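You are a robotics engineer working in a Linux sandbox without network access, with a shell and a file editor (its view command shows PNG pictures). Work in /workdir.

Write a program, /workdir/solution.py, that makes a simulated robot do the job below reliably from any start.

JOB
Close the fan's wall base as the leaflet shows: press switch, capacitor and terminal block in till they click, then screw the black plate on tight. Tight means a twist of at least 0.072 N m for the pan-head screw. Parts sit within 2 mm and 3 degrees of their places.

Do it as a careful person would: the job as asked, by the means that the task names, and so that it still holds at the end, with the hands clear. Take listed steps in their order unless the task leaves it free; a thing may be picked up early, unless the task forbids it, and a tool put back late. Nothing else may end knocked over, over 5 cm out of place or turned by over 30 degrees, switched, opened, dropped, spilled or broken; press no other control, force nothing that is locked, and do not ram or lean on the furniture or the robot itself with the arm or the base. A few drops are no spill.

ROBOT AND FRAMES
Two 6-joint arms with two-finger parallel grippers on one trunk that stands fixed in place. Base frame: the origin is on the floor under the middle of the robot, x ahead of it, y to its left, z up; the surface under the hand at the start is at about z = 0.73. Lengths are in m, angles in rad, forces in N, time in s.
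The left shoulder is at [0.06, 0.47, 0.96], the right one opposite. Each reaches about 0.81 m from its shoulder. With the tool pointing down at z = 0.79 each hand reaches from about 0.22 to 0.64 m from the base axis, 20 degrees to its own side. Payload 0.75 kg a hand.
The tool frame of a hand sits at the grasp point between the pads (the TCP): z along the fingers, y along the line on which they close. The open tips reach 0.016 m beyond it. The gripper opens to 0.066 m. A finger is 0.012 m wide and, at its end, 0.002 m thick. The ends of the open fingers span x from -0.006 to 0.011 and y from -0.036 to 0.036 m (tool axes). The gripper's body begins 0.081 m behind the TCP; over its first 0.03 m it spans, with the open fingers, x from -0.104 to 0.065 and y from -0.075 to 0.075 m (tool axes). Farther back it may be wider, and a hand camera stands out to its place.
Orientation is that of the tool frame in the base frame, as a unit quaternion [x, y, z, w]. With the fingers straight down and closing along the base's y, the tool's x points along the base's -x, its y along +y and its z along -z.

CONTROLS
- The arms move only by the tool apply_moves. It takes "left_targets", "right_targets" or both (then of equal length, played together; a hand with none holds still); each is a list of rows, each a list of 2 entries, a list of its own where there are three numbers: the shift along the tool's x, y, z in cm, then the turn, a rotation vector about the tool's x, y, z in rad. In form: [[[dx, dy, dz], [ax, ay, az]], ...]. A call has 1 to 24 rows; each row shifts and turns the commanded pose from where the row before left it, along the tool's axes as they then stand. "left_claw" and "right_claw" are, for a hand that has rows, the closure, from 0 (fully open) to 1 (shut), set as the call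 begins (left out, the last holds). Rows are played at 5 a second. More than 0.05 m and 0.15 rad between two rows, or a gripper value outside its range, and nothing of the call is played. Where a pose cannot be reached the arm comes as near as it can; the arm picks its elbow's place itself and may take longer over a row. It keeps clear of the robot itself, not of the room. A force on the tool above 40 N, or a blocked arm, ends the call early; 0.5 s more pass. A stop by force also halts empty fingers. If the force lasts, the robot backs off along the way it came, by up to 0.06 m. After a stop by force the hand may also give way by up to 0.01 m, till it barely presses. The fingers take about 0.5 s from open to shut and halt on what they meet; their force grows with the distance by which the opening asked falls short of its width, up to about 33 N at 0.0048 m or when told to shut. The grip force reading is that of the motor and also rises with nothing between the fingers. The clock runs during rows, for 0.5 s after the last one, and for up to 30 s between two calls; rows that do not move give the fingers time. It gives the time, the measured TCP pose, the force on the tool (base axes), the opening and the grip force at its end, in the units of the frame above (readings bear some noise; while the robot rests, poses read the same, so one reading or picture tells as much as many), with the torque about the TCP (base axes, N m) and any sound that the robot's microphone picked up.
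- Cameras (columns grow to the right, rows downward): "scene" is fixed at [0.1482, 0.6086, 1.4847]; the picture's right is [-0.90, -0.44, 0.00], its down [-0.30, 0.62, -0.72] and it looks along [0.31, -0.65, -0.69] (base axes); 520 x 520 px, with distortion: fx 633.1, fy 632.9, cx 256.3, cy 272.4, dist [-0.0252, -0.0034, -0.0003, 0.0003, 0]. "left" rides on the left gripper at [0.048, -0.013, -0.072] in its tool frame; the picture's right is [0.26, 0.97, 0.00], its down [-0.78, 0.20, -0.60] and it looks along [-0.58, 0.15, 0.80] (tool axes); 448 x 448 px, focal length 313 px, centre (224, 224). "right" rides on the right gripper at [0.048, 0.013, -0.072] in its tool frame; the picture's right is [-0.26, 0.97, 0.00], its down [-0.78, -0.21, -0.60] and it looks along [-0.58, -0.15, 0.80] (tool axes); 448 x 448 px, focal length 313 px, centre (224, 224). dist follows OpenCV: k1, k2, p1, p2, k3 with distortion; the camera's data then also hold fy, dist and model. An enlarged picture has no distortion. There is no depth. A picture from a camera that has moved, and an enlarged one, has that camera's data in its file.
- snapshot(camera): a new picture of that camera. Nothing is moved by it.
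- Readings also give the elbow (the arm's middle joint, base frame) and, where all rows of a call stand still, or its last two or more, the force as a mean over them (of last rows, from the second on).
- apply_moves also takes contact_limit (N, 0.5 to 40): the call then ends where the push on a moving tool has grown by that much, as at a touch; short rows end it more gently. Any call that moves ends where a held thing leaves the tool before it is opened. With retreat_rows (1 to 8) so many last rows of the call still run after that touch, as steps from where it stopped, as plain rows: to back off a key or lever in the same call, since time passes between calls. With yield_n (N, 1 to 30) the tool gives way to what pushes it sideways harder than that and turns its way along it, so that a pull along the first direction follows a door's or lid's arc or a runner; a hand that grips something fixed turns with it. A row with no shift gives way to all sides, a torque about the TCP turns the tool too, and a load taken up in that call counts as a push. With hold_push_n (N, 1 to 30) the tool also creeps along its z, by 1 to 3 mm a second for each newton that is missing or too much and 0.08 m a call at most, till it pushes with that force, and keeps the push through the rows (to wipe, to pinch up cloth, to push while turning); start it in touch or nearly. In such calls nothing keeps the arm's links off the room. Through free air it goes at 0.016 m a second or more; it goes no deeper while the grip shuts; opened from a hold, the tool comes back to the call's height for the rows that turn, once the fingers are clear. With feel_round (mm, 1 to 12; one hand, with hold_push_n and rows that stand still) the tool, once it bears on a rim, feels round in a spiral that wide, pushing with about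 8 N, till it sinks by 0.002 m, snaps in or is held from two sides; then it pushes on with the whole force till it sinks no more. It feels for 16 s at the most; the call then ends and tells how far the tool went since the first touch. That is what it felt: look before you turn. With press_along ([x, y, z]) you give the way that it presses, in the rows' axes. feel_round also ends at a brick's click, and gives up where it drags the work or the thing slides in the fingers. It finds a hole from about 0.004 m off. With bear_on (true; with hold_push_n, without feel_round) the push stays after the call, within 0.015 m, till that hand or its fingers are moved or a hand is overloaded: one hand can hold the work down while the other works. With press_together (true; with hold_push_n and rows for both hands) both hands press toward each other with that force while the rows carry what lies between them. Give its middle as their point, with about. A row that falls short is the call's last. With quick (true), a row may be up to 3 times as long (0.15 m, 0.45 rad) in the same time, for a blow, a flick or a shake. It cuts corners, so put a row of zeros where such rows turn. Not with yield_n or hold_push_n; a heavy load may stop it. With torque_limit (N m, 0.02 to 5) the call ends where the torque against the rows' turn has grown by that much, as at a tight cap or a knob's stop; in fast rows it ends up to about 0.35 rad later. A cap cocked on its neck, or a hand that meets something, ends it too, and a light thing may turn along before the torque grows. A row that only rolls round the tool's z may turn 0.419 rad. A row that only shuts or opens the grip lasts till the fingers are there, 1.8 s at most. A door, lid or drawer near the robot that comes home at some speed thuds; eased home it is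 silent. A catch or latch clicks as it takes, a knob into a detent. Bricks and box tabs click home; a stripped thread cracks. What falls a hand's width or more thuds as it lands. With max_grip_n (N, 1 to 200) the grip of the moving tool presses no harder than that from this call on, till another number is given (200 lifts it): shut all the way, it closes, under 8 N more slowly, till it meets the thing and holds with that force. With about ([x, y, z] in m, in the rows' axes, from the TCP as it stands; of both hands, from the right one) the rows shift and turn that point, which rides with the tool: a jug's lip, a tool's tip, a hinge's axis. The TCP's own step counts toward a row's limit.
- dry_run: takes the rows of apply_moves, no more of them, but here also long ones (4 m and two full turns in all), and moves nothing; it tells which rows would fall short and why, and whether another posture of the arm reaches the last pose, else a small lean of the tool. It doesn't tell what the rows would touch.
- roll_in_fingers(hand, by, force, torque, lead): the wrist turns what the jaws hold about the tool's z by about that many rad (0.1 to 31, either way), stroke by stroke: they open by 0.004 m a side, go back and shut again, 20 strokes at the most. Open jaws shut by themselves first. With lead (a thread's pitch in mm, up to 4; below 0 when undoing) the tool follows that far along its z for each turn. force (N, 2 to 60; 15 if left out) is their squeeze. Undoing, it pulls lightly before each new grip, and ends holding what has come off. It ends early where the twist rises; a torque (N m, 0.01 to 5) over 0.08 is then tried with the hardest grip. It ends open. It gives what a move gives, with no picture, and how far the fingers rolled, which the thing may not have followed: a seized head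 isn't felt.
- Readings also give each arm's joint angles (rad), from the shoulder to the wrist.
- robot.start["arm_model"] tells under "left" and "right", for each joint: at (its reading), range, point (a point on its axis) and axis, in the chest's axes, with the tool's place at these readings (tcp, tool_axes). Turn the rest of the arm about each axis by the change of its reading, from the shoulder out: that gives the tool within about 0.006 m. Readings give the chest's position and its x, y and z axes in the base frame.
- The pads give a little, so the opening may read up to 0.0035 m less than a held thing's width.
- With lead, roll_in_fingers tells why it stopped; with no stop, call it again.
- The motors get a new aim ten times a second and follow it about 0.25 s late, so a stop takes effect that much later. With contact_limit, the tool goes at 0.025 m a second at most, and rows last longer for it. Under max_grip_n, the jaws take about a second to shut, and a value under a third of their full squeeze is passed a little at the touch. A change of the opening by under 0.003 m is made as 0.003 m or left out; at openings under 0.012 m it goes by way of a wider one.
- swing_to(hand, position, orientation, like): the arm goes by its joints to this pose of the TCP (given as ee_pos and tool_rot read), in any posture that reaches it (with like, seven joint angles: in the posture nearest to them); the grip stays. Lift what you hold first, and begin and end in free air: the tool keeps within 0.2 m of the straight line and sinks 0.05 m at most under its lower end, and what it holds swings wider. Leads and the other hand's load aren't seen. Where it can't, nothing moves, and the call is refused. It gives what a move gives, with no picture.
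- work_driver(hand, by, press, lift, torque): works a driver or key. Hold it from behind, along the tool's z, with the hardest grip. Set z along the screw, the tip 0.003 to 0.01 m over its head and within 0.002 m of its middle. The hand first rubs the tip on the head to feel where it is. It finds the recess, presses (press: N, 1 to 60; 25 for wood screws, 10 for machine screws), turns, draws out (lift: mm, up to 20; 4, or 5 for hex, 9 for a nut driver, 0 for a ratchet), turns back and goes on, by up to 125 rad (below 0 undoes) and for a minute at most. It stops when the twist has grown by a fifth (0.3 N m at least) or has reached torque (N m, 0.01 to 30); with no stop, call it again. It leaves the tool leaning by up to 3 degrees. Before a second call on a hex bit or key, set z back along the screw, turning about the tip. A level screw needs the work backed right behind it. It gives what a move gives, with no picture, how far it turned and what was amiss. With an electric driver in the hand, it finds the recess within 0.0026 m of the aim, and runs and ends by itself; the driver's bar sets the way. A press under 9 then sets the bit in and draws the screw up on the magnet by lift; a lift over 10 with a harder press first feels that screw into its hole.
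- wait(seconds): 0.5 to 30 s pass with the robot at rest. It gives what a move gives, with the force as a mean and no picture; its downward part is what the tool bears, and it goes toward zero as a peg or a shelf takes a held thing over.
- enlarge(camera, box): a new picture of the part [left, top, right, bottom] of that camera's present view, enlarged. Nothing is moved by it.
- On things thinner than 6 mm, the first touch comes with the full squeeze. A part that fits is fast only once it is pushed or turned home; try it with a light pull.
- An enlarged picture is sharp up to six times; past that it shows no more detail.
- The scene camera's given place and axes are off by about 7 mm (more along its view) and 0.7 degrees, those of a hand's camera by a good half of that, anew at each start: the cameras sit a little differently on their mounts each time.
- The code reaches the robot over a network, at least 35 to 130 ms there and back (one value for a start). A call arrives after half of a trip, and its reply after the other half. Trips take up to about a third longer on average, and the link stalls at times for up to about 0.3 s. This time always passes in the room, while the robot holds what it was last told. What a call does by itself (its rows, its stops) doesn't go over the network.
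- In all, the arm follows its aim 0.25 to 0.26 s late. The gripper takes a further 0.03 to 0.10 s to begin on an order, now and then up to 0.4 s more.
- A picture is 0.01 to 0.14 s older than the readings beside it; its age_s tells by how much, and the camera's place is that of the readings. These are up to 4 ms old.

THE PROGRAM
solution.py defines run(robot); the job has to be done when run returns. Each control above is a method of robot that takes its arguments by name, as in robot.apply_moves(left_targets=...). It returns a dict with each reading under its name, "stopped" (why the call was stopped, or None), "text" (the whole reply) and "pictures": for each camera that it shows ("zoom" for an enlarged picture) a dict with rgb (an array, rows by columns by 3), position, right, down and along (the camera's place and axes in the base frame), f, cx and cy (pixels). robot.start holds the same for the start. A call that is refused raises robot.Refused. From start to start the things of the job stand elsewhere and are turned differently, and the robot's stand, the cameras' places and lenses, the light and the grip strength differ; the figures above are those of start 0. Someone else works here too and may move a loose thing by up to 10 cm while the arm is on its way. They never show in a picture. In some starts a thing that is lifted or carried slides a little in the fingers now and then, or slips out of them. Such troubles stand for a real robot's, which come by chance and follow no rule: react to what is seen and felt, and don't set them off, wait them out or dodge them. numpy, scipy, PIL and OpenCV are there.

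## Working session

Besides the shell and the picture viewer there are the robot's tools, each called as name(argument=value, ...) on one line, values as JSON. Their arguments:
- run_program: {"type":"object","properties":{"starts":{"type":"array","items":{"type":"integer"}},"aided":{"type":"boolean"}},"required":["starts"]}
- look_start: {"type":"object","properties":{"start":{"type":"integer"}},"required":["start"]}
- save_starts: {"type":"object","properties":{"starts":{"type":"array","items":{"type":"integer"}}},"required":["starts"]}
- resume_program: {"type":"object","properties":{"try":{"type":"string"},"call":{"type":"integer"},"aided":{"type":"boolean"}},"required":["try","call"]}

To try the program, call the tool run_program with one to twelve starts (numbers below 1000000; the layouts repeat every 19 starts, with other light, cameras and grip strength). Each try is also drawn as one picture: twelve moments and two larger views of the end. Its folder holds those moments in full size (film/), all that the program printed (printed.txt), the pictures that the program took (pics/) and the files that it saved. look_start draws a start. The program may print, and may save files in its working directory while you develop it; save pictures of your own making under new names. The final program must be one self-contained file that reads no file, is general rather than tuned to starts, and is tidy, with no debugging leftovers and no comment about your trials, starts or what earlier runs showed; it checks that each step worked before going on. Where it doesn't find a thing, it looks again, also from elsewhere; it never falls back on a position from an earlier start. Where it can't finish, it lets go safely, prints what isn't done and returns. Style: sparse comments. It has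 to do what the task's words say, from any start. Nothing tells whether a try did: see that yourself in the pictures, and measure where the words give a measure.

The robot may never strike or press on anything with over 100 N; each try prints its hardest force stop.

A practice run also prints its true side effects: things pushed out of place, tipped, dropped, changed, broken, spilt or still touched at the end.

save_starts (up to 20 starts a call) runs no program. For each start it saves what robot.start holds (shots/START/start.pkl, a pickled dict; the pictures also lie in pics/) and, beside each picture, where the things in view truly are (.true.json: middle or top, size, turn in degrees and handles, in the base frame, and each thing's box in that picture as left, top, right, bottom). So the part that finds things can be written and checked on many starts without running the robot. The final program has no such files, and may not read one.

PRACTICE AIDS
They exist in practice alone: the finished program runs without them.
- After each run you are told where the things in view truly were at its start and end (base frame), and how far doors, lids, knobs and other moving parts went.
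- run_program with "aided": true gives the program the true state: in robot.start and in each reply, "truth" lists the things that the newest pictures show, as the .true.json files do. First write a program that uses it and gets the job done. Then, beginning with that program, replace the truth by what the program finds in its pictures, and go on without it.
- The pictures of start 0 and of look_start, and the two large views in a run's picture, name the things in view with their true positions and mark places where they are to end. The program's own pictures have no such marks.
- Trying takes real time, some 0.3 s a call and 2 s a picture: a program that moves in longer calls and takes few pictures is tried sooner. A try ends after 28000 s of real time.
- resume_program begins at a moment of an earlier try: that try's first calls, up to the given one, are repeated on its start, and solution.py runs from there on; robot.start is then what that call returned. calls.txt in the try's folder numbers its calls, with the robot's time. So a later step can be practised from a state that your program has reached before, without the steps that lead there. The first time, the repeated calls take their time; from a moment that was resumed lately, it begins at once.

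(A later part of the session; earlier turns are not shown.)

```bash
cd /workdir; grep -av "^register\|^settle\|^notice" runs/055_start1/out.txt | cut -c1-260 | head -70; cat lib/g_bench.py
```

```text
locate screw [564.15 180.95 733.49] [ 0.21 -0.96  0.21] share 0.69 likeness 1.20 sure inf <screw 5mm tilt 78>
grounded 0.043 -0.309
plan screw direct -1.00 chosen 0.48 here 0.97 last 1.00 lean 37 [0.48 0.3  0.74 1.36 0.   0.  ]
pregrasp [ 0.52  0.45 -0.4 ] share 0.77
grip 7.8 of 9.0 [-2.08 -4.38  1.56]
hold doubtful 0.31
hold [-0.32  9.02  1.03] [ 0.32 -0.1   9.05] share 1.00 gap 7.8
hold [-0.23 -3.64  0.99] [ 0.09 -0.07 -0.79] share 0.91 gap 7.8
bring slack 0.53 ends 8.7 rest 22.0
locate screw [480.03 302.39 743.17] [-0.01 -0.98  0.19] share 0.61 likeness 1.41 sure inf <screw 5mm tilt 78>
grounded 1.019 0.37
plan screw direct 0.96 chosen 0.96 here 1.00 last 1.00 lean 38 None
pregrasp [-0.73 -1.56  0.38] share 0.88
grip 7.8 of 9.0 [ 0.67 -0.93  0.26]
hold doubtful 0.50
hold [0.11 9.59 0.22] [ 2.43 -1.05 -2.38] share 0.94 gap 7.8
checkpoint held call 54 time 999.0
hold [-0.16 -1.7  -0.06] [-0.9  -0.07  0.97] share 0.88 gap 7.8
bring slack 0.36 ends 2.1 rest 26.5
hole left [-4.52 -4.17 -0.07] [-0.12 -0.06 -0.99] score 0.30 share 0.00
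hole right [4.33 4.91 0.12] [ 0.72  0.26 -0.64] score 0.34 share 0.46
hole right [-0.68 -1.36  0.24] [ 0.43  0.75 -0.5 ] score 0.50 share 0.67
hole right [-0.43 -0.55  0.04] [-0.15  0.85 -0.5 ] score 0.53 share 0.75
hole right [-0.68 -0.13 -0.05] [-0.5   0.41 -0.77] score 0.43 share 0.79
side [-2.11  2.89  6.08] believed [ 0.08  1.19 10.53] [ 0.03 -0.17  0.99] share 0.65
hole left [ 0.79 -0.23 -0.07] [-0.1  -0.19 -0.98] score 0.35 share 0.00
hole right [-1.71 -0.83  0.22] [ 0.87  0.01 -0.5 ] score 0.47 share 0.75
hole right [-0.65 -0.99  0.  ] [ 0.67  0.56 -0.49] score 0.46 share 0.79
hole right [-0.19 -0.89  0.14] [ 0.13  0.76 -0.64] score 0.29 share 0.83
side [ 1.43 -0.96 10.77] believed [ 0.92 -0.32 10.55] [-0.05 -0.    1.  ] share 0.59
TRY (0, 0) 3 5 at [ 0.12 -0.06  1.61]
  [85 apply_moves t=1082] the left tool went since the first touch: [0.0006, 0.0022, -0.0046]
   feel took 17.7 [-0.3, 4.4, 10.6]
   now [ 1.5   1.08 -8.81]
   lifted [ 1.25  1.13 -8.77]
   lifted [-1.15  3.54  4.49]
hole left [-0.48  3.08 -0.06] [-0.11 -0.19 -0.98] score 0.33 share 0.58
hole right [-2.21  2.18  0.3 ] [ 0.66  0.55 -0.51] score 0.42 share 0.75
side [ 1.18 -2.21 11.23] believed [ 0.05  1.05 10.18] [-0.02 -0.02  1.  ] share 0.60
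TRY (2, 0) 3 5 at [2.12 0.19 0.98]
  [102 apply_moves t=1123] the left tool went since the first touch: [-0.003, 0.0014, -0.0048]
   feel took 17.7 [4.0, 1.2, 8.9]
   now [-0.47  0.67 -9.08]
   lifted [-1.29  0.74 -8.95]
   lifted [-7.04  3.83  2.54]
hole left [-2.  1.  0.] [-0.09 -0.2  -0.98] score 0.28 share 0.00
hole right [-5.04  4.78 -0.17] [ 0.66  0.56 -0.5 ] score 0.30 share 0.42
hole right [-5.27  4.79 -0.2 ] [ 0.14  0.76 -0.64] score 0.29 share 0.58
hole right [-5.04  4.74  0.05] [-0.43  0.74 -0.51] score 0.26 share 0.25
hole right [-5.03  4.01 -0.09] [ 0.86  0.   -0.51] score 0.16 share 0.46
Traceback (most recent call last):
  File "solution.py", line 2427, in run
    try: main(robot,job,job.rig)
         ~~~~^^^^^^^^^^^^^^^^^^^
  File "solution.py", line 2452, in main
    views, tool, camera = sc.side_views(hole)
                          ~~~~~~~~~~~~~^^^^^^
  File "solution.py", line 1926, in side_views
    raise Trouble("a hole in the plate cannot be seen")
<run_path>.Trouble: a hole in the plate cannot be seen

end 119 1157.5
# What lies where

class Bench:
    """Knows the things on the table, and looks for them."""

    def __init__(self, robot):
        self.robot, self.rig = robot, Rig(robot)
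        self.home = None
        self.loose, self.fitted = [], []
        self.plate, self.closed = None, False
        self.lost, self.refuted = None, []

    def chart(self, without=None):
        """Redraw the map of heights from what is known."""
        rig, world = self.rig, World()
        home = rig.board if self.home is None else self.home
        places = [carry(inv(home), thing.place) / MM for thing in self.loose]
        foot = max([120] + [min(x + 25, 150) for x, y, _ in places if y < 250])
        for z in range(20, 290, 20):
            world.add(carry(home, box((foot + 0.33 * (z - 20), 400), (-300, 240), (z,))))
        for ys, (x, z) in itertools.product(((290, 540), (-560, -270)), ((0, 20), (15, 45), (35, 65))):
            world.add(carry(home, box((max(foot, 140) + x, 400), ys, (z,))))
        for corners in FIXTURES:
            world.add(carry(rig.board, corners))
        for corners in INSIDE + (LID if self.closed else []):
            world.add(carry(rig.housing, corners))
        world.add(carry(rig.housing, pear(1.5, RIM)[:, :3]), wall=4)
        world.ground = world.heights.copy()
        for corners in self.solids([thing for thing in self.loose if thing is not without]) + ([] if self.plate is None else [carry(self.plate, solid) for solid in LID]):
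            world.add(corners)
        rig.world = world.finish()

    def solids(self, loose):
        return ([carry(self.rig.housing, corners) for thing in self.fitted for corners in thing.solids()]
                + [corners for thing in loose for corners in thing.solids()])

    def housing_edges(self, view, T):
        if self.closed:
            return CLOSED_EDGES
        return [("light", open_housing_edges(len(self.fitted)))]

    def view_housing(self, arm, distance, **wishes):
        middle = carry(self.rig.housing, Z * 0.05)
        shot = self.rig.look(arm, middle, distance, **wishes)
        shot.whole()
        shot.zoom(middle, 0.12)
        seen = self.rig.register(shot, self.housing_edges)
        if seen and arm.white.min() == 1:
            view = shot.views[-1]
            uv = view.project(carry(self.rig.housing, box((-32, -26, 26, 32), range(-30, 70, 5), (21,))))
            colour = np.median(sample(view.rgb, uv[view.shows(uv)]), axis=0)
            arm.white = colour / colour.mean()
            log("white", arm.white, colour)  # dbg
        self.chart()
        return seen

    def find_housing(self, arm, looks=1):
        """Measure the housing's place anew, from farther off each time that it is not where it was."""
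        sides = Z, (-0.5, -0.5 * arm.sign, 1), (-0.4, 0.3 * arm.sign, 1)
        misses = 0
        self.rig.unsettle(3 * MM, 0.015, MM)
        for side in sides * 3:
            if self.view_housing(arm, 0.24 + 0.02 * misses, side=side):
                looks -= 1
                if looks <= 0:
                    return
            else:
                misses, looks = misses + 1, 2
                self.rig.unsettle(0.012 * misses, 0.05 * misses, MM)
        raise Trouble("the housing is nowhere to be seen")

    def glance(self, arm):
        """Correct the housing's place from where a hand stands, past what it holds. Tells if it was seen."""
        shot = Shot(self.rig, arm)
        view = shot.whole()
        if arm.held is not None:
            view.hidden |= view.mask([carry(shot.tool, arm.held)], 6)
        self.rig.unsettle(MM, 0.005, 0.5 * MM)
        keep(self.rig, shot, "glance")  # dbg
        return self.rig.register(shot, self.housing_edges)

    def has_fitted(self, kind):
        return any(thing.kind is kind for thing in self.fitted)

    def is_fastened(self, place):
        """Whether a place lies over a screw that is already in."""
        place = carry(inv(self.rig.housing), place)
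        return place[2] > 0.05 and any(norm((thing.place - place)[:2]) < 7 * MM for thing in self.fitted if thing.kind is SCREW)

    def first(self, kind):
        return next((thing for thing in self.loose if thing.kind is kind), None)

    def notice(self, shot, kind, anywhere):
        """Add the things of a kind that a shot newly shows; unless they may be anywhere, off the housing only."""
        rig, view = self.rig, shot.views[0]
        plainer = [thing for thing in self.loose if thing.kind in PLAINEST_FIRST[:PLAINEST_FIRST.index(kind) + 1]]
        solids = [carry(rig.board, corners) for corners in DRIVER + HOLES] + self.solids(plainer)
        solids += [carry(rig.housing, drum(3, (PLATE_TOP,), *boss)) for boss in BOSSES] if anywhere else [carry(rig.housing, SHELL)]
        scale = view.f / (view.pose[2, 3] - TABLE)
        x, y, _ = view.on_level(np.dstack(np.meshgrid(*[range(view.size)] * 2)), TABLE + 0.01).transpose(2, 0, 1)
        covered = view.mask(solids, 2 * MM * scale) | (x < 0.2) | (x > self.home[0, 3] + 0.27) | (y > max(self.home[1, 3] + 0.57, rig.board[1, 3] + 0.43))
        for uv in kind.hints(view, scale, covered):
            ray = np.vstack([view.on_level(uv, TABLE + z * MM + 0.5 * kind.reach) for z in range(62 if anywhere else 19, -1, -1)])
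            place = ray[np.argmax(ray[:, 2] - 0.5 * kind.reach < rig.world.level(ray, rig.world.ground) + MM)]
            if view.coloured([place + box(*[(-0.35, 0.35)] * 3) * kind.reach / MM], *kind.hue) < 0.25:
                continue
            zoom, window = shot.zoom(place, 1.8 * kind.size), max(0.6 * kind.reach, 9 * MM)
            pose, share = kind.search([zoom], place, (window, window, 0))
            shown, likeness = zoom.shows(zoom.project(carry(pose, kind.corners))).mean(), kind.likeness(zoom, pose)
            log("notice", kind.name, place * 1000, "share %.2f shown %.2f likeness %.2f" % (share, shown, likeness), near_truth(pose))  # dbg
            earlier = plainer + [thing for thing in self.refuted if thing.kind is kind]
            known = self.is_fastened(pose[:3, 3]) or any(thing.covers(pose[:3, 3]) for thing in earlier)
            if share > 0.6 and shown > 0.8 and likeness > 1 and not known:
                plainer.append(Thing(kind, pose, share * min(likeness, 1.5)))
                self.loose = [thing for thing in self.loose if not plainer[-1].covers(thing.place)] + plainer[-1:]
                DBG.append((plainer[-1], zoom))  # dbg

    def survey(self, done):
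        """Look over the table from place after place, first where a thing was lost, till done(looks) holds."""
        rig, old = self.rig, list(self.loose)
        spots = [carry(rig.board, (0, y, 0.015)) for y in (0.19, 0.33)]
        spots += [np.array([x, self.home[1, 3] + y, 0.745]) for x in (self.home[0, 3] + 0.09, 0.28) for y in (0.2, 0.34)]
        spots += [carry(rig.board, (x, y, 0.015)) for y in (0.26, 0.1, 0.4, -0.06) for x in (0.11, -0.11)]
        if self.lost is not None:
            near = np.r_[self.lost[:2], min(rig.world.level(self.lost), TABLE + 0.06) + 0.01]
            spots += [carry(rig.housing, (0, y, 0.04)) for y in (0.06, -0.06)]
            spots = [near] + sorted(spots, key=lambda spot: norm(spot - near))
        for looks, (side, spot) in enumerate(itertools.product((Z, (-0.4, 0.4, 1), (0.2, -0.5, 1)), spots)):
            if done(looks):
                break
            if looks == len(spots):
                self.refuted = []
            try:
                shot = rig.look(rig.left, spot, 0.25, side=side)
            except OutOfReach:
                continue
            shot.whole()
            rig.register(shot, board_edges, BOARD)
            self.chart()
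            for kind in PLAINEST_FIRST:
                if kind is SCREW or not any(thing.kind is kind and thing.plain > 1.25 for thing in self.loose + self.fitted):
                    self.notice(shot, kind, self.lost is not None and self.closed == (kind is SCREW))
            keep(rig, shot, "survey")  # dbg
        self.loose.sort(key=lambda thing: 0 if thing in old else -thing.plain)
        self.chart()

    def recover(self, place):
        """Look for a lost thing about the place where it was lost."""
        old, self.lost = set(self.loose), place
        self.survey(lambda looks: set(self.loose) - old or looks >= 4)

    def locate(self, thing):
        """Measure a thing's pose from several sides. Tells whether it is still there."""
        rig, kind, pose, views, sights = self.rig, thing.kind, thing.pose, [], []
        self.chart(thing)
        for i in range(5):
            side = (Z, (-0.7, 0.4, 1), (-0.4, -0.7, 1), 0.6 * Z + pose[:3, 0], 0.6 * Z - pose[:3, 0])[i]
            shot = rig.look(rig.left, thing.place, 0.16, side=side, avoid=sights)
            views.append(shot.zoom(thing.place, 1.3 * kind.size + 0.01))
            keep(rig, shot, "close", kind=kind.name, pose=thing.pose)  # dbg
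            sights.append(unit(thing.place - views[-1].pose[:3, 3]))
            if i >= 2:
                pose, share = kind.search(views, thing.place, (0.01, 0.01, 0.012))
                sure, likeness = kind.right_way_up(views, pose)[1], np.median([kind.likeness(view, pose) for view in views])
                log("locate", kind.name, pose[:3, 3] * 1000, pose[:3, 2], "share %.2f likeness %.2f sure %.2f" % (share, likeness, sure), near_truth(pose))  # dbg
                if share < 0.4 or likeness < 0.7 or self.is_fastened(pose[:3, 3]):
                    break
                if share > 0.55 and sure > 0.25 or i == 4:
                    thing.pose = self.grounded(kind, pose)
                    self.loose = [other for other in self.loose if other is thing or not thing.covers(other.place)]
                    self.chart(thing)
                    return True
        self.loose.remove(thing)
        self.refuted.append(thing)
        return False

    def grounded(self, kind, pose):
        """A measured pose, made to rest on what lies under it."""
        world, tilt = self.rig.world, np.cross(kind.at_rest(pose), pose[2, :3])
        around = carry(pose, kind.corners)[:, None] + drum(3, (0,), n=4)
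        if norm(tilt) < (22 if np.ptp(world.level(around, world.ground)) < MM else 6) * DEG:
            pose = pose @ turn(tilt)
        corners = carry(pose, kind.corners)
        gaps = corners[:, 2] - world.level(corners, world.ground)
        gaps = gaps[abs(gaps) < 4 * MM]
        log("grounded", norm(tilt) / DEG, gaps.min() / MM if len(gaps) else None)  # dbg
        return moved(pose, -Z * gaps.min()) if len(gaps) else pose

    def find(self, kind):
        """A loose thing of a kind, freshly measured."""
        for _ in range(8):
            self.survey(lambda _: self.first(kind))
            thing = self.first(kind)
            if thing is None:
                break
            if self.locate(thing):
                return thing
            self.recover(thing.place)
        raise Trouble(f"the {kind.name} is nowhere to be seen")
```

```bash
cd /workdir; cat lib/d_things.py lib/d_types.py lib/e_world.py
```

```text
# The things of the job. The housing's frame lies on the table under the middle of its rim, y toward the wide end.

RIM, BOSS_TOP, SEAT_FLOOR = 62, 57, 30
BOSSES = ((-43, 92), (43, 92), (-22, -98), (22, -98))


def pear(inset, z, n=1):
    """Edges along the housing's outline, inset by some mm."""
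    wide, narrow = np.array([0, 60.5, z]), np.array([0, -84.5, z])
    slant = np.arcsin(24 / 145)
    right, left, R, r = heading(-slant), heading(np.pi + slant), 68 - inset, 44 - inset
    return np.vstack([arc(wide, R, 30 * n, -slant, np.pi + slant), line(wide + R * left, narrow + r * left, 18 * n),
                      arc(narrow, r, 18 * n, np.pi + slant, 2 * np.pi - slant),
                      line(narrow + r * right, wide + R * right, 18 * n)])


SHELL = np.vstack([pear(0, RIM)[:, :3], pear(2, 19)[:, :3]])


def open_housing_edges(filled):
    edges = [pear(0, RIM, 2)]
    for x, y in BOSSES:
        edges += [arc(np.array([x, y, BOSS_TOP]), 6.5, 16), reverse(arc(np.array([x, y, BOSS_TOP]), 4, 14))]
    for y, offset in ((60.5, 11.5), (6, 12.5), (-48, 14.5))[filled:]:
        edges += [reverse(oblong(0, y + side * offset, SEAT_FLOOR, 3, 3, 3)) for side in (-1, 1)]
    return np.vstack(edges)


def find_shell(view, expected, spread, unsure):
    """A rough pose of the housing from its outline."""
    turns = np.arange(-2.5, 2.6, 0.25 if spread[5, 5] > 0.01 else 0.5) * min(np.sqrt(spread[5, 5]), 0.15)
    lifts = np.arange(-2, 3) * min(np.sqrt(spread[2, 2]), 0.012)
    guess = expected
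    for window in (min(3 * unsure + 0.01, 0.2), 0.012):
        poses = [flat_frame(*guess[:2, 3], yaw_of(expected) + a, TABLE + z) for a in turns for z in lifts]
        guess, _ = match_level(view, [SHELL], "grey", poses, RIM * MM, window)
    return fit(lambda v, T: [("grey", *silhouette(v, T, [SHELL]))], [view], expected, spread, np.array([7, 5, 3]) * MM, guess)[0]


BOARD_TOP, STRIP_TOP, STAND_TOP = 9, 19, 29
PLANK = box((-95, 95), (-445, 415), (0, BOARD_TOP))
STRIP = box((-18, 8), (182.5, 327.5), (BOARD_TOP, STRIP_TOP))
STAND = box((42, 68), (177, 203), (BOARD_TOP, STAND_TOP))
STAND_HOLE = np.array([55, 190, STAND_TOP])


def board_edges(view, T):
    """The board's upper edges that face away from the camera, and the holes in its fixtures."""
    rim = oblong(0, -15, BOARD_TOP, 95, 430, 70)
    rim = rim[(np.cross(Z, rim[:, 3:]) * (carry(inv(T), view.pose[:3, 3]) - rim[:, :3])).sum(1) > 0]
    holes = [arc(np.array([-5, 195 + 40 * i, STRIP_TOP]), 2.6, 10) for i in range(4)] + [arc(STAND_HOLE, 3.9, 12)]
    return [("light", rim[abs(rim[:, 1]) > 0.15]), ("dark", np.vstack(holes))]


HOLES = [drum(3, (STRIP_TOP,), -5, 195 + 40 * i) for i in range(4)] + [drum(4, (STAND_TOP,), *STAND_HOLE[:2])]
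DRIVER = [box((-66, -58), (186, 290), (14, 24)), box((-79, -45), (286, 395), (BOARD_TOP, 40))]
FIXTURES = [PLANK, STRIP, STAND, *DRIVER, box((-86, -38), (330, 370), (15,)), box((-11, 11), (128, 142), (39,)),
            *(drum(13, (39,), side * x, y) for side in (-1, 1) for x, y in ((72, 60), (46, -103)))]
INSIDE = [pear(0, 24)[:, :3], box((-14, 14), (-150, -128), (55,)), *(drum(6.5, (BOSS_TOP,), *boss) for boss in BOSSES),
          box((-21, 21), (39, 82), (38,)), box((-12, 12), (-72, 28), (38,))]


PLATE_TOP = 60
HANGER = box((-15, 15), (-15, 35), (PLATE_TOP, 75))
LID = [np.vstack([pear(3.5, z)[:, :3] for z in (BOSS_TOP, PLATE_TOP)]), HANGER]
LID_EDGES = [("dark", pear(3.5, PLATE_TOP, 2)), ("light", oblong(0, 80, 60.3, 15, 28, 12))]
CLOSED_EDGES = [("light", pear(0, RIM, 2)), ("dark", pear(3.1, RIM - 1.2, 2)), LID_EDGES[1]]
BITE = 1.5 * MM


def turn(v):
    return frame(R=rot(v))


def grips_round(axis, across, width, spots):
    """Tool poses that close along an axis with the fingertips at the spots, from all sides; each with its width."""
    return [(frame(spot, rot(axis * a) @ np.c_[np.cross(way * axis, across), way * axis, across]) @ frame(BITE * Z - TIP), width)
            for spot in spots for way in (1, -1) for a in np.arange(0, 360, 5) * DEG]


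class Kind:
    """A sort of small thing. Its frame lies in its middle, z up as it is fitted, y along the housing."""

    def __init__(self, name, solids, tones, pitch):
        self.name, self.solids, self.tones, self.pitch = name, solids, tones, pitch
        self.corners = np.vstack(solids)
        self.size = norm(self.corners).max()

    def set_grips(self, grips):
        self.grips, self.widths = (np.array(column) for column in zip(*grips))
        self.fitting = abs(self.grips[:, 2, 1]) < 0.5

    def edges(self, view, T, spacing=1.5):
        return list(zip(self.tones, silhouette(view, T, self.solids, spacing * self.pitch * view.scale(T[:3, 3]))))

    def refine(self, views, T, spread=spread_of(2 * MM, 0.15), widest=None, sunk=0.0):
        """Fit a pose to the views, but for what lies below the level that the thing is sunk in."""
        def edges(view, T):
            return [(tone, E[carry(T, E[:, :3])[:, 2] > sunk]) for tone, E in self.edges(view, T)]

        return fit(edges, views, T, spread, np.geomspace(widest or 3 * self.pitch, 0.8 * self.pitch, 7))

    def search_in_fingers(self, views, T, tool, spread):
        """The pose of a held thing that may have slid or turned between the pads, and how well it fits."""
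        pivot = moved(tool, tool[:3, :3] @ TIP)
        poses = [pivot @ turn(Y * a) @ inv(pivot) @ T for a in np.array([0, *np.outer(range(7, 60, 7), (1, -1)).ravel()]) * DEG]
        ranked = match(views, self.rough, poses, 1.6 * self.size, np.full(3, 5 * MM), self.pitch)
        T, _, share = max((self.refine(views, pose, spread) for _, pose in ranked[:3]), key=lambda result: result[2])
        return T, share

    def search(self, views, centre, window):
        """The best pose near a place, and how well it meets the views' edges."""
        poses = [moved(T, centre) for T in self.attitudes]
        ranked = match(views, self.rough, poses, 1.15 * self.reach, window, self.pitch)
        fits = [self.refine(views, self.right_way_up(views, T)[0]) for _, T in ranked[:5]]
        T, _, share = max(fits, key=lambda result: result[2])
        return T, share


class Part(Kind):
    give = 0.0

    def __init__(self, name, half, tone, hue, solids, marks, seat, turns=2, clasps=(0, 1, 2)):
        super().__init__(name, solids, [tone] * len(solids), MM)
        self.half, self.hue, self.marks = np.array(half) * MM, hue, marks
        self.body, self.reach = box(*[(-h, h) for h in half]), norm(self.half)
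        self.seat = frame(np.array([0, seat, SEAT_FLOOR + half[2]]) * MM)
        self.spins = [turn(Z * 2 * np.pi * i / turns) for i in range(turns)]
        sides = [turn(X * np.pi / 2), turn(Y * np.pi / 2)][:4 // turns]
        leans = [np.eye(4)] + [turn(heading(a) * tilt) for tilt in (0.3, 0.6) for a in np.arange(0, 6.2, 0.3 / tilt)]
        self.attitudes = [turn(Z * yaw) @ lean @ rest for rest in [np.eye(4), *sides] for lean in leans
                          for yaw in np.arange(0, 180, 9) * DEG]
        self.rests = [(T, T) for T in sides + [np.eye(4)] * (turns == 2)]
        self.set_grips([grip for i in clasps for grip in grips_round(*np.eye(3)[[i, i - 2]], 2 * self.half[i], self.spots(i))])

    def spots(self, axis):
        room = np.clip(self.half - 6 * MM, 0, 6 * MM) * (np.arange(3) != axis)
        return np.unique(np.vstack([np.diag(room), -np.diag(room), 0 * room]), axis=0)

    def at_rest(self, T):
        k = abs(T[2, :3]).argmax()
        return np.eye(3)[k] * np.sign(T[2, k])

    def hints(self, view, scale, covered):
        """Pixels where it may lie."""
        tones = ("grey", "dark") if self.tones[0] == "dark" else self.tones[:1]
        return np.vstack([blobs(view, tone, 7 * MM * scale, covered)[:4] for tone in tones])

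    def likeness(self, view, T):
        """Above 1 where the inside of its outline has its colour."""
        return view.coloured([carry(T, self.body)], *self.hue) / 0.3

    def rough(self, view, T):
        return [(self.tones[0], *silhouette(view, T, [self.body], 3 * MM * view.scale(T[:3, 3])))]

    def right_way_up(self, views, T):
        """Of a pose and its upturned twin, the one whose marks show more detail; and by how much."""
        scores = []
        for pose in (T, T @ turn(X * np.pi)):
            score = 0.0
            for view in views:
                eye = carry(inv(pose), view.pose[:3, 3])
                for normal, points in self.marks:
                    facing, places = unit(eye - points.mean(0)) @ normal, carry(pose, points)
                    if facing > 0.3:
                        score += facing * np.mean((view.detail(places) - 0.08) * view.shows(view.project(places)))
            scores.append(score)
        return (T if scores[0] > scores[1] else T @ turn(X * np.pi)), abs(scores[0] - scores[1])


class Screw(Kind):
    give, hue = 2 * MM, (0.5, 1.3)

    def __init__(self):
        head = np.vstack([drum(4.5, (3.8, 6.4)), drum(3.4, (8,))])
        super().__init__("screw", [head, np.vstack([drum(2.35, (3.8, -7.2)), drum(1.75, (-8.2,))])], ["any"] * 2, 0.45 * MM)
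        self.reach = self.size
        self.spins = [turn(Z * a) for a in np.arange(0, 360, 15) * DEG]
        self.attitudes = [turn(Z * yaw) @ turn(X * tilt) for tilt in np.array([10, 30, 48, 63, 78, 93, 108, 124, 145, 175]) * DEG
                          for yaw in np.arange(0, 2 * np.pi, 9 * DEG / np.sin(tilt))]
        self.rests = [(turn(X * tilt * DEG), turn(X * 78 * DEG)) for tilt in (78, 100, 120)]
        self.set_grips(grips_round(X, Y, 9 * MM, [Z * 5 * MM]))

    def at_rest(self, T):
        return -Z if T[2, 2] < -0.9 else unit(T[2, :3] * (1, 1, 0)) * np.sin(78 * DEG) + Z * np.cos(78 * DEG)

    def hints(self, view, scale, covered):
        return specks(view, 2.5 * MM * scale, covered)[:8]

    def likeness(self, view, T):
        """Above 1 where the inside of its outline is grey and glitters."""
        points = carry(T, np.outer(np.arange(-6, 7), Z * MM))
        glitter = np.percentile(view.detail(points) * view.shows(view.project(points)), 30)
        return min(glitter / 0.2, view.coloured([carry(T, corners) for corners in self.solids], *self.hue) / 0.65)

    def rough(self, view, T):
        return self.edges(view, T, 3)

    def right_way_up(self, views, T):
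        """The pose, spun so that its x lies level."""
        return T @ turn(Z * np.arctan2(-T[2, 0], T[2, 1])), np.inf


def on_both_faces(x, ys, zs):
    return [(side * X, box((side * x,), ys, zs)) for side in (-1, 1)]


SWITCH = Part("switch", (16.8, 16.8, 9.8), "dark", (0.64, 1.35),
              [box((-16.8, 16.8), (-16.8, 16.8), (-9.8, 9.8)), drum(12, (9.8, 13)), drum(3, (-9.8, -27.5), n=12)],
              [(Z, drum(12.5, (11,), n=16)), *((heading(a), drum(3, (-19, -23, -27), n=4)) for a in np.arange(4) * np.pi / 2)],
              60.5, turns=4, clasps=(0, 1))
SWITCH.tones[2] = "any"
CAPACITOR = Part("capacitor", (6.9, 17.9, 11.9), "yellow", (0, 0.38), [box((-6.9, 6.9), (-17.9, 17.9), (-11.9, 11.9))],
                 on_both_faces(7, range(-13, 14, 2), (5.5, 7.5)), 6)
TERMINAL = Part("terminal block", (8, 20, 11), "blue", (1.5, 9),
                [box((-8, 8), (-20, 20), (-11, 6)), *(box((-8, 8), (y - 1, y + 1), (6, 11)) for y in (-19, -6.3, 6.3, 19))],
                [(Z, box((-3, 0, 3), range(-16, 17, 2), (8,))), *on_both_faces(8, range(-16, 17, 2), (6, 7.5))], -48)
SCREW = Screw()
PARTS = SWITCH, CAPACITOR, TERMINAL
PLAINEST_FIRST = CAPACITOR, TERMINAL, SWITCH, SCREW


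class Thing:
    def __init__(self, kind, pose, plain=np.inf):
        self.kind, self.pose, self.plain = kind, pose, plain

    @property
    def place(self):
        return self.pose[:3, 3]

    def solids(self):
        return [carry(self.pose, corners) for corners in self.kind.solids]

    def covers(self, place):
        v, corners = carry(inv(self.pose), place), self.kind.corners
        return (v > corners.min(0) - 2 * MM).all() and (v < corners.max(0) + 2 * MM).all()
# What stands in the way

def hull_points(corners, spacing):
    """Points on the faces of a box."""
    low, high = corners.min(0), corners.max(0)
    grid = np.array(list(itertools.product(*(np.linspace(a, b, 2 + int((b - a) / spacing)) for a, b in zip(low, high)))))
    return grid[(np.isclose(grid, low) | np.isclose(grid, high)).any(1)]


def finger_points(gap):
    """Points on the fingers' ends, and on the rest of them."""
    ends, rest = [], []
    for side in (-1, 1):
        sections = finger_sections(gap, side)
        rings = np.concatenate([sections, (sections[:, [0, 1, 3, 2]] + sections[:, [1, 3, 2, 0]]) / 2], 1)
        ends += list(np.linspace(rings[0], rings[1], 12))
        rest += list(rings[1:]) + list((rings[1:-1] + rings[2:]) / 2)
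    return np.vstack(ends), np.vstack(rest)


GRIPPER = (box((-27, 20), (-75, 75), (-81, -112)), box((-104, -58), (-32, 32), (-90, -135)),
           box((40, 64), (-24, 24), (-70, -92)))
BODY = np.vstack([hull_points(corners, 0.016) for corners in GRIPPER])
BULK = np.vstack([*GRIPPER, box((4,), (-25, 25), (10, -35))])


class World:
    """A map of heights over the table."""

    ORIGIN, CELLS = np.array([0.0, -0.8]), (1600, 1000)

    def __init__(self):
        self.heights = np.full(self.CELLS, TABLE, np.float32)
        self.add(box((0, 185), (-600, 600), (855,)))
        self.ground = self.heights
        self.finish()

    def cells(self, points):
        return (points[..., :2] - self.ORIGIN) / MM

    def add(self, corners, wall=0):
        """Raise the map to the top of a convex solid, or of a wall of some mm along its outline."""
        uv = self.cells(corners)
        low = np.clip(uv.min(0) - wall - 2, 0, None).astype(int)
        patch = self.heights[low[1]:max(int(uv[:, 1].max()) + wall + 3, 0), low[0]:max(int(uv[:, 0].max()) + wall + 3, 0)]
        if patch.size:
            mask, hull = np.zeros(patch.shape, np.uint8), cv2.convexHull(np.round((uv - low) * 8).astype(np.int32))
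            if wall:
                cv2.polylines(mask, [hull], True, 1, wall - 1, shift=3)
            else:
                cv2.fillConvexPoly(mask, hull, 1, shift=3)
            patch[mask > 0] = np.maximum(patch[mask > 0], corners[:, 2].max())

    def finish(self):
        self.near, self.wide = (cv2.dilate(self.heights, np.ones((n, n), np.uint8)) for n in (3, 13))
        return self

    def level(self, points, heights=None):
        uv = np.clip(self.cells(points) + 0.5, 0, np.array(self.CELLS[::-1]) - 1).astype(int)
        return (self.heights if heights is None else heights)[uv[..., 1], uv[..., 0]]

    def above(self, points, wide=False):
        return points[..., 2] - self.level(points, self.wide if wide else self.near)

    def rooms(self, tools, gap):
        """The height over the map of the fingers' ends, and of the rest of the gripper, at these poses."""
        ends, rest = finger_points(gap)
        return self.above(carry(tools, ends)).min(1), self.above(carry(tools, np.vstack([rest, BODY])), True).min(1)

    def room(self, tools, gap):
        ends, rest = self.rooms(tools, gap)
        return np.minimum(ends, rest - 4 * MM)

    def hides(self, point, sights):
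        """Which sights to a point the map blocks."""
        return (self.above(point - sights[:, None] * np.arange(24, 120, 3)[:, None] * MM, True) < 0).any(1)
```

```bash
cd /workdir; for s in 0 1 2 9; do echo "##### $s"; grep -a "=== \|TROUBLE" runs/054_start$s/out.txt | cut -c1-110 | grep -av "=== STEP"; done
```

```text
##### 0
=== DONE 0 calibrating cpu 5 plate [481, -304, 748] y176 t0; block [593, 128, 756] y-18 t90; capacitor [463, 1
=== DONE 1 bringing the board near cpu 2 plate [375, -224, 748] y174 t0; block [506, 203, 756] y-13 t90; capac
=== DONE 2 finding the parts cpu 98 plate [375, -224, 748] y174 t0; block [506, 203, 756] y-13 t90; capacitor 
=== DONE 3 pressing in the switch cpu 5 plate [374, -223, 748] y174 t0; block [418, 98, 763] y87 t0; capacitor
=== DONE 4 pressing in the capacitor cpu 7 plate [374, -223, 748] y174 t0; block [419, 98, 763] y87 t0; capaci
=== DONE 5 pressing in the terminal block cpu 6 plate [374, -223, 748] y174 t0; block [419, 98, 763] y87 t0; c
=== DONE 6 laying the plate on cpu 2 plate [417, 39, 796] y-93 t0; block [420, 99, 763] y87 t0; capacitor [417
TROUBLE fastening screw 1 : the fingers did not close on the screw call 655 
TROUBLE fastening screw 1 : a hole in the plate cannot be seen call 763 
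TROUBLE fastening screw 1 : the right camera cannot be brought to look call 852 
TROUBLE fastening screw 1 : the fingers did not close on the screw call 977 
TROUBLE fastening screw 1 : a move was stopped: stopped in row 4 (left hand): the held thing left the tool; th
TROUBLE fastening screw 1 : a hole in the plate cannot be seen call 1302 
TROUBLE fastening screw 1 : a hole in the plate cannot be seen call 1433 
TROUBLE fastening screw 1 : a hole in the plate cannot be seen call 1599 
=== FAILED 7 fastening screw 1 cpu 65 plate [416, 39, 796] y-92 t0; block [419, 99, 763] y88 t0; capacitor [41
##### 1
=== DONE 0 calibrating cpu 5 plate [400, -345, 748] y130 t0; block [531, 114, 756] y178 t90; capacitor [477, 3
=== DONE 1 bringing the board near cpu 2 plate [323, -258, 748] y127 t0; block [477, 194, 756] y175 t90; capac
=== DONE 2 finding the parts cpu 90 plate [323, -258, 748] y127 t0; block [477, 194, 756] y175 t90; capacitor 
=== DONE 3 pressing in the switch cpu 5 plate [323, -258, 748] y127 t0; block [402, 103, 763] y87 t0; capacito
=== DONE 4 pressing in the capacitor cpu 7 plate [323, -258, 748] y127 t0; block [402, 103, 763] y87 t0; capac
=== DONE 5 pressing in the terminal block cpu 5 plate [323, -257, 748] y127 t0; block [402, 103, 763] y86 t0; 
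=== DONE 6 laying the plate on cpu 2 plate [399, 42, 796] y-93 t0; block [402, 103, 763] y86 t0; capacitor [39
TROUBLE fastening screw 1 : a hole in the plate cannot be seen call 610 
TROUBLE fastening screw 1 : the plate does not lie inside the rim call 713 
TROUBLE fastening screw 1 : a hole in the plate cannot be seen call 865 
TROUBLE fastening screw 1 : a screw's head cannot be seen call 971 
TROUBLE fastening screw 1 : the fingers did not close on the screw call 1022 
TROUBLE fastening screw 1 : a move was stopped: stopped in row 2 (right hand): the force on the tool passed it
TROUBLE fastening screw 1 : the housing is nowhere to be seen call 1147 
TROUBLE fastening screw 1 : the housing is nowhere to be seen call 1180 
=== FAILED 7 fastening screw 1 cpu 52 plate [386, -260, 748] y-94 t0; block [403, 108, 779] y86 t6; capacitor 
##### 2
=== DONE 0 calibrating cpu 5 plate [424, -445, 748] y-4 t4; block [610, 14, 756] y20 t90; capacitor [571, 77, 
=== DONE 1 bringing the board near cpu 2 plate [321, -211, 749] y-7 t4; block [529, 239, 756] y17 t90; capacit
=== DONE 2 finding the parts cpu 87 plate [321, -211, 749] y-7 t4; block [529, 239, 756] y17 t90; capacitor [4
=== DONE 3 pressing in the switch cpu 5 plate [321, -211, 749] y-7 t4; block [423, 99, 763] y87 t0; capacitor 
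=== DONE 4 pressing in the capacitor cpu 5 plate [320, -210, 749] y-7 t4; block [423, 99, 763] y87 t0; capacit
=== DONE 5 pressing in the terminal block cpu 5 plate [320, -210, 749] y-7 t4; block [423, 99, 763] y87 t0; ca
TROUBLE laying the plate on : the plate does not lie inside the rim call 496 
TROUBLE laying the plate on : the plate does not lie inside the rim call 543 
=== DONE 6 laying the plate on cpu 5 plate [420, 39, 796] y-93 t0; block [423, 100, 763] y87 t0; capacitor [42
=== DONE 7 fastening screw 1 cpu 7 plate [420, 40, 796] y-94 t0; block [424, 100, 763] y86 t0; capacitor [421,
TROUBLE fastening screw 2 : matmul: Input operand 1 has a mismatch in its core dimension 0, with gufunc signat
TROUBLE fastening screw 2 : matmul: Input operand 1 has a mismatch in its core dimension 0, with gufunc signat
TROUBLE fastening screw 2 : matmul: Input operand 1 has a mismatch in its core dimension 0, with gufunc signat
=== DONE 8 fastening screw 2 cpu 10 plate [421, 40, 796] y-94 t0; block [424, 100, 763] y86 t0; capacitor [421
TROUBLE fastening screw 3 : matmul: Input operand 1 has a mismatch in its core dimension 0, with gufunc signat
TROUBLE fastening screw 3 : matmul: Input operand 1 has a mismatch in its core dimension 0, with gufunc signat
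TROUBLE fastening screw 3 : matmul: Input operand 1 has a mismatch in its core dimension 0, with gufunc signat
=== DONE 9 fastening screw 3 cpu 9 plate [421, 37, 796] y-94 t0; block [424, 97, 763] y86 t0; capacitor [421, 
TROUBLE fastening screw 4 : the screw is nowhere to be seen call 1954 
TROUBLE fastening screw 4 : a move was stopped: stopped in row 4 (left hand): the held thing left the tool; th
TROUBLE fastening screw 4 : a move was stopped: stopped in row 4 (left hand): the held thing left the tool; th
TROUBLE fastening screw 4 : the screw is nowhere to be seen call 2977 
TROUBLE fastening screw 4 : the screw is nowhere to be seen call 3303 
TROUBLE fastening screw 4 : the fingers did not close on the screw call 3630 
TROUBLE fastening screw 4 : a move was stopped: stopped in row 6 (left hand): the held thing left the tool; th
TROUBLE fastening screw 4 : the housing is nowhere to be seen call 3731 
=== FAILED 10 fastening screw 4 cpu 375 plate [416, 38, 803] y-93 t8; block [424, 99, 771] y86 t8; capacitor [
##### 9
=== DONE 0 calibrating cpu 5 plate [463, -403, 748] y-90 t0; block [518, 114, 761] y-113 t4; capacitor [563, 1
=== DONE 1 bringing the board near cpu 2 plate [404, -283, 748] y-93 t0; block [498, 254, 756] y79 t90; capaci
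=== DONE 2 finding the parts cpu 93 plate [404, -283, 748] y-93 t0; block [498, 254, 756] y79 t90; capacitor [
=== DONE 3 pressing in the switch cpu 3 plate [403, -282, 748] y-93 t0; block [422, 89, 763] y87 t0; capacitor
TROUBLE pressing in the capacitor : the capacitor has shifted in the fingers call 351 
=== DONE 4 pressing in the capacitor cpu 8 plate [403, -282, 748] y-93 t0; block [422, 89, 763] y87 t0; capaci
TROUBLE pressing in the terminal block : the terminal block does not click home call 514 
TROUBLE pressing in the terminal block : a move was stopped: stopped in row 3 (left hand): the force on the to
=== DONE 5 pressing in the terminal block cpu 11 plate [403, -282, 748] y-93 t0; block [422, 89, 763] y87 t0; 
=== DONE 6 laying the plate on cpu 2 plate [419, 29, 796] y-94 t0; block [422, 89, 763] y87 t0; capacitor [419
TROUBLE fastening screw 1 : a screw's head cannot be seen call 796 
TROUBLE fastening screw 1 : the fingers did not close on the screw call 899 
TROUBLE fastening screw 1 : a place is beyond the right arm's reach call 1044 
TROUBLE fastening screw 1 : a hole in the plate cannot be seen call 1202 
TROUBLE fastening screw 1 : a hole in the plate cannot be seen call 1350 
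TROUBLE fastening screw 1 : matmul: Input operand 1 has a mismatch in its core dimension 0, with gufunc signat
TROUBLE fastening screw 1 : matmul: Input operand 1 has a mismatch in its core dimension 0, with gufunc signat
TROUBLE fastening screw 1 : matmul: Input operand 1 has a mismatch in its core dimension 0, with gufunc signat
=== FAILED 7 fastening screw 1 cpu 61 plate [416, 25, 796] y-94 t0; block [420, 85, 763] y87 t0; capacitor [41
```

```bash
cd /workdir; for s in 0 1 2 9; do echo "##### $s"; awk '/=== STEP 7/{f=1} f' runs/054_start$s/out.txt | grep -a -B3 -A3 "^grip " | grep -a "^plan\|^pregrasp\|^settle\|^grip\|^hold\|TROUBLE" | cut -c1-120 | head -70; done
```

```text
##### 0
plan screw direct -1.00 chosen 0.48 here 1.00 last 1.00 lean 37 [0.48 0.36 0.74 1.36 0.   0.  ]
pregrasp [ 0.8   1.24 -0.17] share 1.00
settle 2 off 0.5
grip 7.8 of 9.0 [ 0.2  -0.03 -0.47]
hold [0.45 0.24 1.69] [ 0.57 -0.28 -0.32] share 0.93 gap 7.8
hold [0.09 1.32 0.64] [ 0.38 -0.17 -0.67] share 0.96 gap 7.8
plan screw direct 0.96 chosen 0.96 here 1.00 last 1.00 lean 38 None
pregrasp [-0.54 -1.32  0.05] share 0.92
settle 2 off 1.0
grip 0.0 of 9.0 [ 0.89 -2.15  1.74]
TROUBLE fastening screw 1 : the fingers did not close on the screw call 655 
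plan screw direct 0.96 chosen 0.96 here 1.00 last 1.00 lean 38 None
pregrasp [-1.86 -0.2  -0.63] share 0.77
settle 1 off 0.3
grip 7.8 of 9.0 [-1.42  0.64 -0.2 ]
hold [ 1.25  1.13 -1.57] [ 0.56 -0.4   2.12] share 0.74 gap 7.8
hold [ 0.53 -0.72 -0.61] [ 0.28  0.02 -0.86] share 0.85 gap 7.8
plan screw direct 1.00 chosen 1.00 here 1.00 last 1.00 lean 2 None
pregrasp [0.45 0.86 0.36] share 0.78
settle 1 off 0.5
grip 7.8 of 9.0 [-0.28  0.13 -0.2 ]
hold [-0.62  1.95 -0.2 ] [-0.17 -0.05  0.24] share 1.00 gap 7.8
hold [ 0.35 -0.46  0.01] [ 0.03 -0.22  1.1 ] share 0.95 gap 7.3
plan screw direct 0.69 chosen 0.69 here 1.00 last 1.00 lean 48 None
pregrasp [-2.07 -0.57 -2.85] share 1.00
settle 6 off 1.1
grip 0.0 of 9.0 [-0.29  0.68 -0.44]
TROUBLE fastening screw 1 : the fingers did not close on the screw call 977 
plan screw direct -1.00 chosen 0.48 here 1.00 last 1.00 lean 17 [0.56 0.26 0.73 0.   1.98 2.44]
pregrasp [-0.62  0.55 -0.35] share 0.96
settle 0 off 0.6
grip 7.8 of 9.0 [-0.1   0.08  1.05]
TROUBLE fastening screw 1 : a move was stopped: stopped in row 4 (left hand): the held thing left the tool; the commande
plan screw direct -1.00 chosen 0.48 here 1.00 last 1.00 lean 3 [0.56 0.26 0.73 0.   1.98 2.44]
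pregrasp [-0.83  0.11 -0.61] share 0.86
settle 2 off 0.4
grip 7.8 of 9.0 [ 0.36 -0.54  0.62]
hold [-0.05  0.44  0.58] [-0.77  0.03  0.82] share 0.81 gap 7.8
hold [ 0.06 -0.26 -0.73] [-0.55  0.01  1.  ] share 0.92 gap 7.8
plan screw direct 0.96 chosen 0.96 here 1.00 last 1.00 lean 38 None
pregrasp [-1.13  1.82  0.15] share 0.94
settle 3 off 0.3
grip 7.6 of 9.0 [-0.24  0.25 -0.14]
hold doubtful 0.56
hold [-0.03 14.23 -0.12] [-2.29 -0.36  6.5 ] share 0.84 gap 7.6
hold [ 0.55 -2.48  0.18] [ 2.99  0.3  -0.65] share 0.84 gap 7.6
plan screw direct 0.68 chosen 0.68 here 1.00 last 1.00 lean 23 None
pregrasp [-0.25 -1.28  0.64] share 0.88
settle 2 off 0.4
grip 7.8 of 9.0 [ 1.14 -0.57 -0.95]
hold doubtful 0.47
hold [-0.33  2.24 -0.92] [ 2.49 -1.86 -2.8 ] share 0.79 gap 7.8
hold [-0.13  0.25 -0.43] [-0.4   0.13  0.64] share 0.84 gap 7.8
plan screw direct -1.00 chosen 0.48 here 1.00 last 1.00 lean 25 [0.56 0.32 0.73 0.32 1.8  2.22]
pregrasp [-0.58 -0.71 -0.66] share 0.76
settle 1 off 0.8
grip 7.8 of 9.0 [-0.04  0.31 -0.8 ]
hold [-0.06  2.27 -0.57] [-0.13 -0.28  0.57] share 0.79 gap 7.8
hold [0.06 0.52 0.03] [ 0.24 -0.1  -0.58] share 0.79 gap 7.8
plan screw direct 0.96 chosen 0.96 here 1.00 last 1.00 lean 33 None
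pregrasp [-0.81  2.24  0.07] share 0.90
settle 5 off 1.0
grip 7.8 of 9.0 [ 0.71  0.91 -0.57]
hold doubtful 0.47
hold [ 0.24 28.59  0.48] [-0.82 -0.44  6.73] share 0.75 gap 7.8
hold [ 0.18 -0.11  0.12] [ 0.02  0.15 -0.13] share 0.70 gap 7.8
##### 1
plan screw direct -1.00 chosen 0.48 here 0.98 last 1.00 lean 37 [0.48 0.3  0.74 1.36 0.   0.  ]
pregrasp [-0.05  0.51  0.47] share 0.80
settle 5 off 1.1
grip 8.0 of 9.0 [-0.92 -0.6   0.82]
hold [0.15 0.46 0.35] [-0.02 -0.25 -1.19] share 0.91 gap 8.0
hold [-0.09  1.28 -0.53] [ 0.43 -0.2  -0.89] share 0.94 gap 8.0
plan screw direct 0.96 chosen 0.96 here 1.00 last 1.00 lean 38 None
pregrasp [-0.19 -1.59  0.42] share 0.79
settle 1 off 0.5
grip 7.8 of 9.0 [ 0.82 -0.37  0.02]
hold doubtful 0.44
hold [-0.3   8.34 -0.17] [ 1.97 -1.49 -2.76] share 0.82 gap 7.8
hold [0.12 1.13 0.24] [-0.12  0.08  0.42] share 0.82 gap 7.8
plan screw direct 1.00 chosen 1.00 here 1.00 last 1.00 lean 1 None
pregrasp [ 0.24  0.22 -0.  ] share 0.76
settle 1 off 0.8
grip 7.8 of 9.0 [-1.61  0.41 -0.06]
hold [ 0.13 -0.95  0.05] [-0.84  0.06 -0.  ] share 0.95 gap 7.8
hold [-0.   -3.68  0.01] [0.35 0.   0.29] share 0.74 gap 7.8
plan screw direct 0.96 chosen 0.96 here 1.00 last 1.00 lean 33 None
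pregrasp [-0.1  -0.79 -0.04] share 0.65
settle 1 off 0.8
grip 7.8 of 9.0 [ 0.3  -0.04  0.22]
hold [-0.11 -1.85 -0.15] [ 0.71  0.04 -0.32] share 0.67 gap 7.8
hold [0.1  2.29 0.06] [-1.36 -0.14  0.21] share 0.81 gap 7.8
plan screw direct 0.99 chosen 0.99 here 1.00 last 1.00 lean 12 None
pregrasp [ 0.59  1.04 -0.16] share 0.49
settle 1 off 0.7
grip 0.0 of 9.0 [-0.23 -0.57  2.26]
TROUBLE fastening screw 1 : the fingers did not close on the screw call 1022 
##### 2
plan screw direct 0.95 chosen 0.95 here 1.00 last 1.00 lean 29 None
pregrasp [1.1  0.99 0.37] share 0.91
settle 1 off 0.2
grip 7.8 of 9.0 [ 0.64 -0.19 -0.32]
hold [ 0.25 -0.47  0.49] [ 0.12 -0.3   0.07] share 0.95 gap 7.8
hold [-0.24  0.63 -0.57] [-0.72  0.06  1.05] share 0.86 gap 7.8
plan screw direct 0.96 chosen 0.96 here 1.00 last 1.00 lean 38 None
pregrasp [-0.01 -0.06 -0.37] share 0.77
settle 1 off 0.6
grip 7.8 of 9.0 [ 0.72 -0.87  1.03]
hold [-0.09  0.22 -0.17] [-1.23 -0.01  1.06] share 0.86 gap 7.8
hold [ 0.22 -0.3   0.32] [-0.18  0.07  0.45] share 0.84 gap 7.8
plan screw direct 0.96 chosen 0.96 here 1.00 last 0.99 lean 38 None
pregrasp [-2.44 -1.18  0.51] share 0.94
settle 1 off 0.8
grip 7.8 of 9.0 [-0.16 -0.38  0.76]
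hold [-0.37 -0.48 -0.39] [-0.   -0.15 -0.08] share 1.00 gap 7.8
hold [-0.25  0.35 -0.36] [-0.95 -0.17  1.44] share 0.83 gap 7.8
plan screw direct -1.00 chosen 0.48 here 1.00 last 0.99 lean 40 [0.5  0.3  0.74 1.75 0.   0.  ]
pregrasp [-0.55 -0.28 -0.26] share 0.52
settle 3 off 1.0
grip 7.4 of 9.0 [-0.04 -0.41  1.11]
TROUBLE fastening screw 4 : a move was stopped: stopped in row 4 (left hand): the held thing left the tool; the commande
plan screw direct -1.00 chosen 0.48 here 1.00 last 0.99 lean 40 [0.5  0.3  0.74 1.75 0.   0.  ]
pregrasp [-0.48 -0.43 -0.26] share 0.57
settle 1 off 0.7
grip 7.4 of 9.0 [-0.07 -0.06  1.29]
TROUBLE fastening screw 4 : a move was stopped: stopped in row 4 (left hand): the held thing left the tool; the commande
plan screw direct -1.00 chosen 0.48 here 1.00 last 0.99 lean 40 [0.5  0.3  0.74 1.75 0.   0.  ]
pregrasp [-0.4   0.47 -0.8 ] share 0.76
settle 1 off 0.3
grip 0.0 of 9.0 [-1.79 -4.06  1.76]
TROUBLE fastening screw 4 : the fingers did not close on the screw call 3630 
plan screw direct -1.00 chosen 0.48 here 1.00 last 0.99 lean 32 [0.5  0.3  0.74 1.75 0.   0.  ]
pregrasp [-0.95  0.14  0.14] share 0.41
settle 1 off 0.3
grip 7.4 of 9.0 [-0.28  0.06  0.7 ]
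TROUBLE fastening screw 4 : a move was stopped: stopped in row 6 (left hand): the held thing left the tool; the commande
##### 9
plan screw direct -1.00 chosen 0.48 here 1.00 last 1.00 lean 37 [0.5  0.36 0.74 1.36 0.   0.  ]
pregrasp [-1.3   1.74  0.46] share 0.98
settle 1 off 0.6
grip 7.7 of 9.0 [ 1.44 -0.38  1.03]
hold [-0.08 -0.78 -0.77] [-0.49 -0.5  -0.06] share 0.94 gap 7.7
hold [0.26 1.23 0.39] [ 0.35 -0.13 -0.83] share 0.97 gap 7.7
plan screw direct 0.96 chosen 0.96 here 1.00 last 1.00 lean 38 None
pregrasp [ 0.01 -1.18  0.28] share 0.82
settle 1 off 0.6
grip 7.4 of 9.0 [ 0.75 -1.07  0.51]
hold doubtful 0.44
hold [ 0.11 13.87  0.11] [ 3.65 -1.61 -2.81] share 0.82 gap 7.4
hold doubtful 0.53
plan screw direct 0.99 chosen 0.99 here 1.00 last 1.00 lean 16 None
pregrasp [-2.23  1.42 -0.78] share 0.58
settle 3 off 0.7
grip 0.0 of 9.0 [ 0.25 -0.17  1.31]
TROUBLE fastening screw 1 : the fingers did not close on the screw call 899 
plan screw direct -1.00 chosen 0.48 here 1.00 last 1.00 lean 20 [0.5  0.34 0.75 2.09 0.   0.  ]
pregrasp [-0.07  0.28  0.09] share 1.00
settle 3 off 1.0
grip 7.7 of 9.0 [-3.29  0.14  0.63]
hold [ 0.07 -0.04  0.04] [ 0.53 -0.14  0.15] share 0.94 gap 7.7
hold [ 0.01 -0.96  0.  ] [ 0.02 -0.06  0.18] share 1.00 gap 7.7
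plan screw direct 0.96 chosen 0.96 here 1.00 last 1.00 lean 38 None
pregrasp [-0.17 -1.31 -0.19] share 0.88
settle 2 off 0.7
grip 7.7 of 9.0 [-0.98  0.65 -0.34]
hold doubtful 0.50
hold [ 0.51 14.53  0.38] [ 3.59 -1.74 -3.31] share 0.89 gap 7.7
hold [-0.11 -0.71 -0.11] [-1.05 -0.03  1.31] share 0.63 gap 7.7
plan screw direct 0.96 chosen 0.96 here 1.00 last 1.00 lean 38 None
pregrasp [-1.7   0.29 -0.12] share 0.88
settle 1 off 0.3
grip 7.7 of 9.0 [ 0.1  -0.08  0.26]
hold [ 0.69  0.32 -0.71] [-0.27 -0.26  1.  ] share 0.70 gap 7.7
hold [-0.03 -0.12  0.28] [ 0.04  0.03 -0.08] share 0.71 gap 7.7
plan screw direct 0.94 chosen 0.94 here 1.00 last 1.00 lean 23 None
pregrasp [-1.4   0.33 -0.56] share 0.75
settle 0 off 0.6
grip 7.7 of 9.0 [-0.05  0.18  0.86]
hold [-0.43 -0.69  1.09] [-0.25  0.07  0.45] share 0.92 gap 7.7
hold [-0.16  2.46  0.22] [-0.29 -0.29 -1.19] share 0.83 gap 7.7
```

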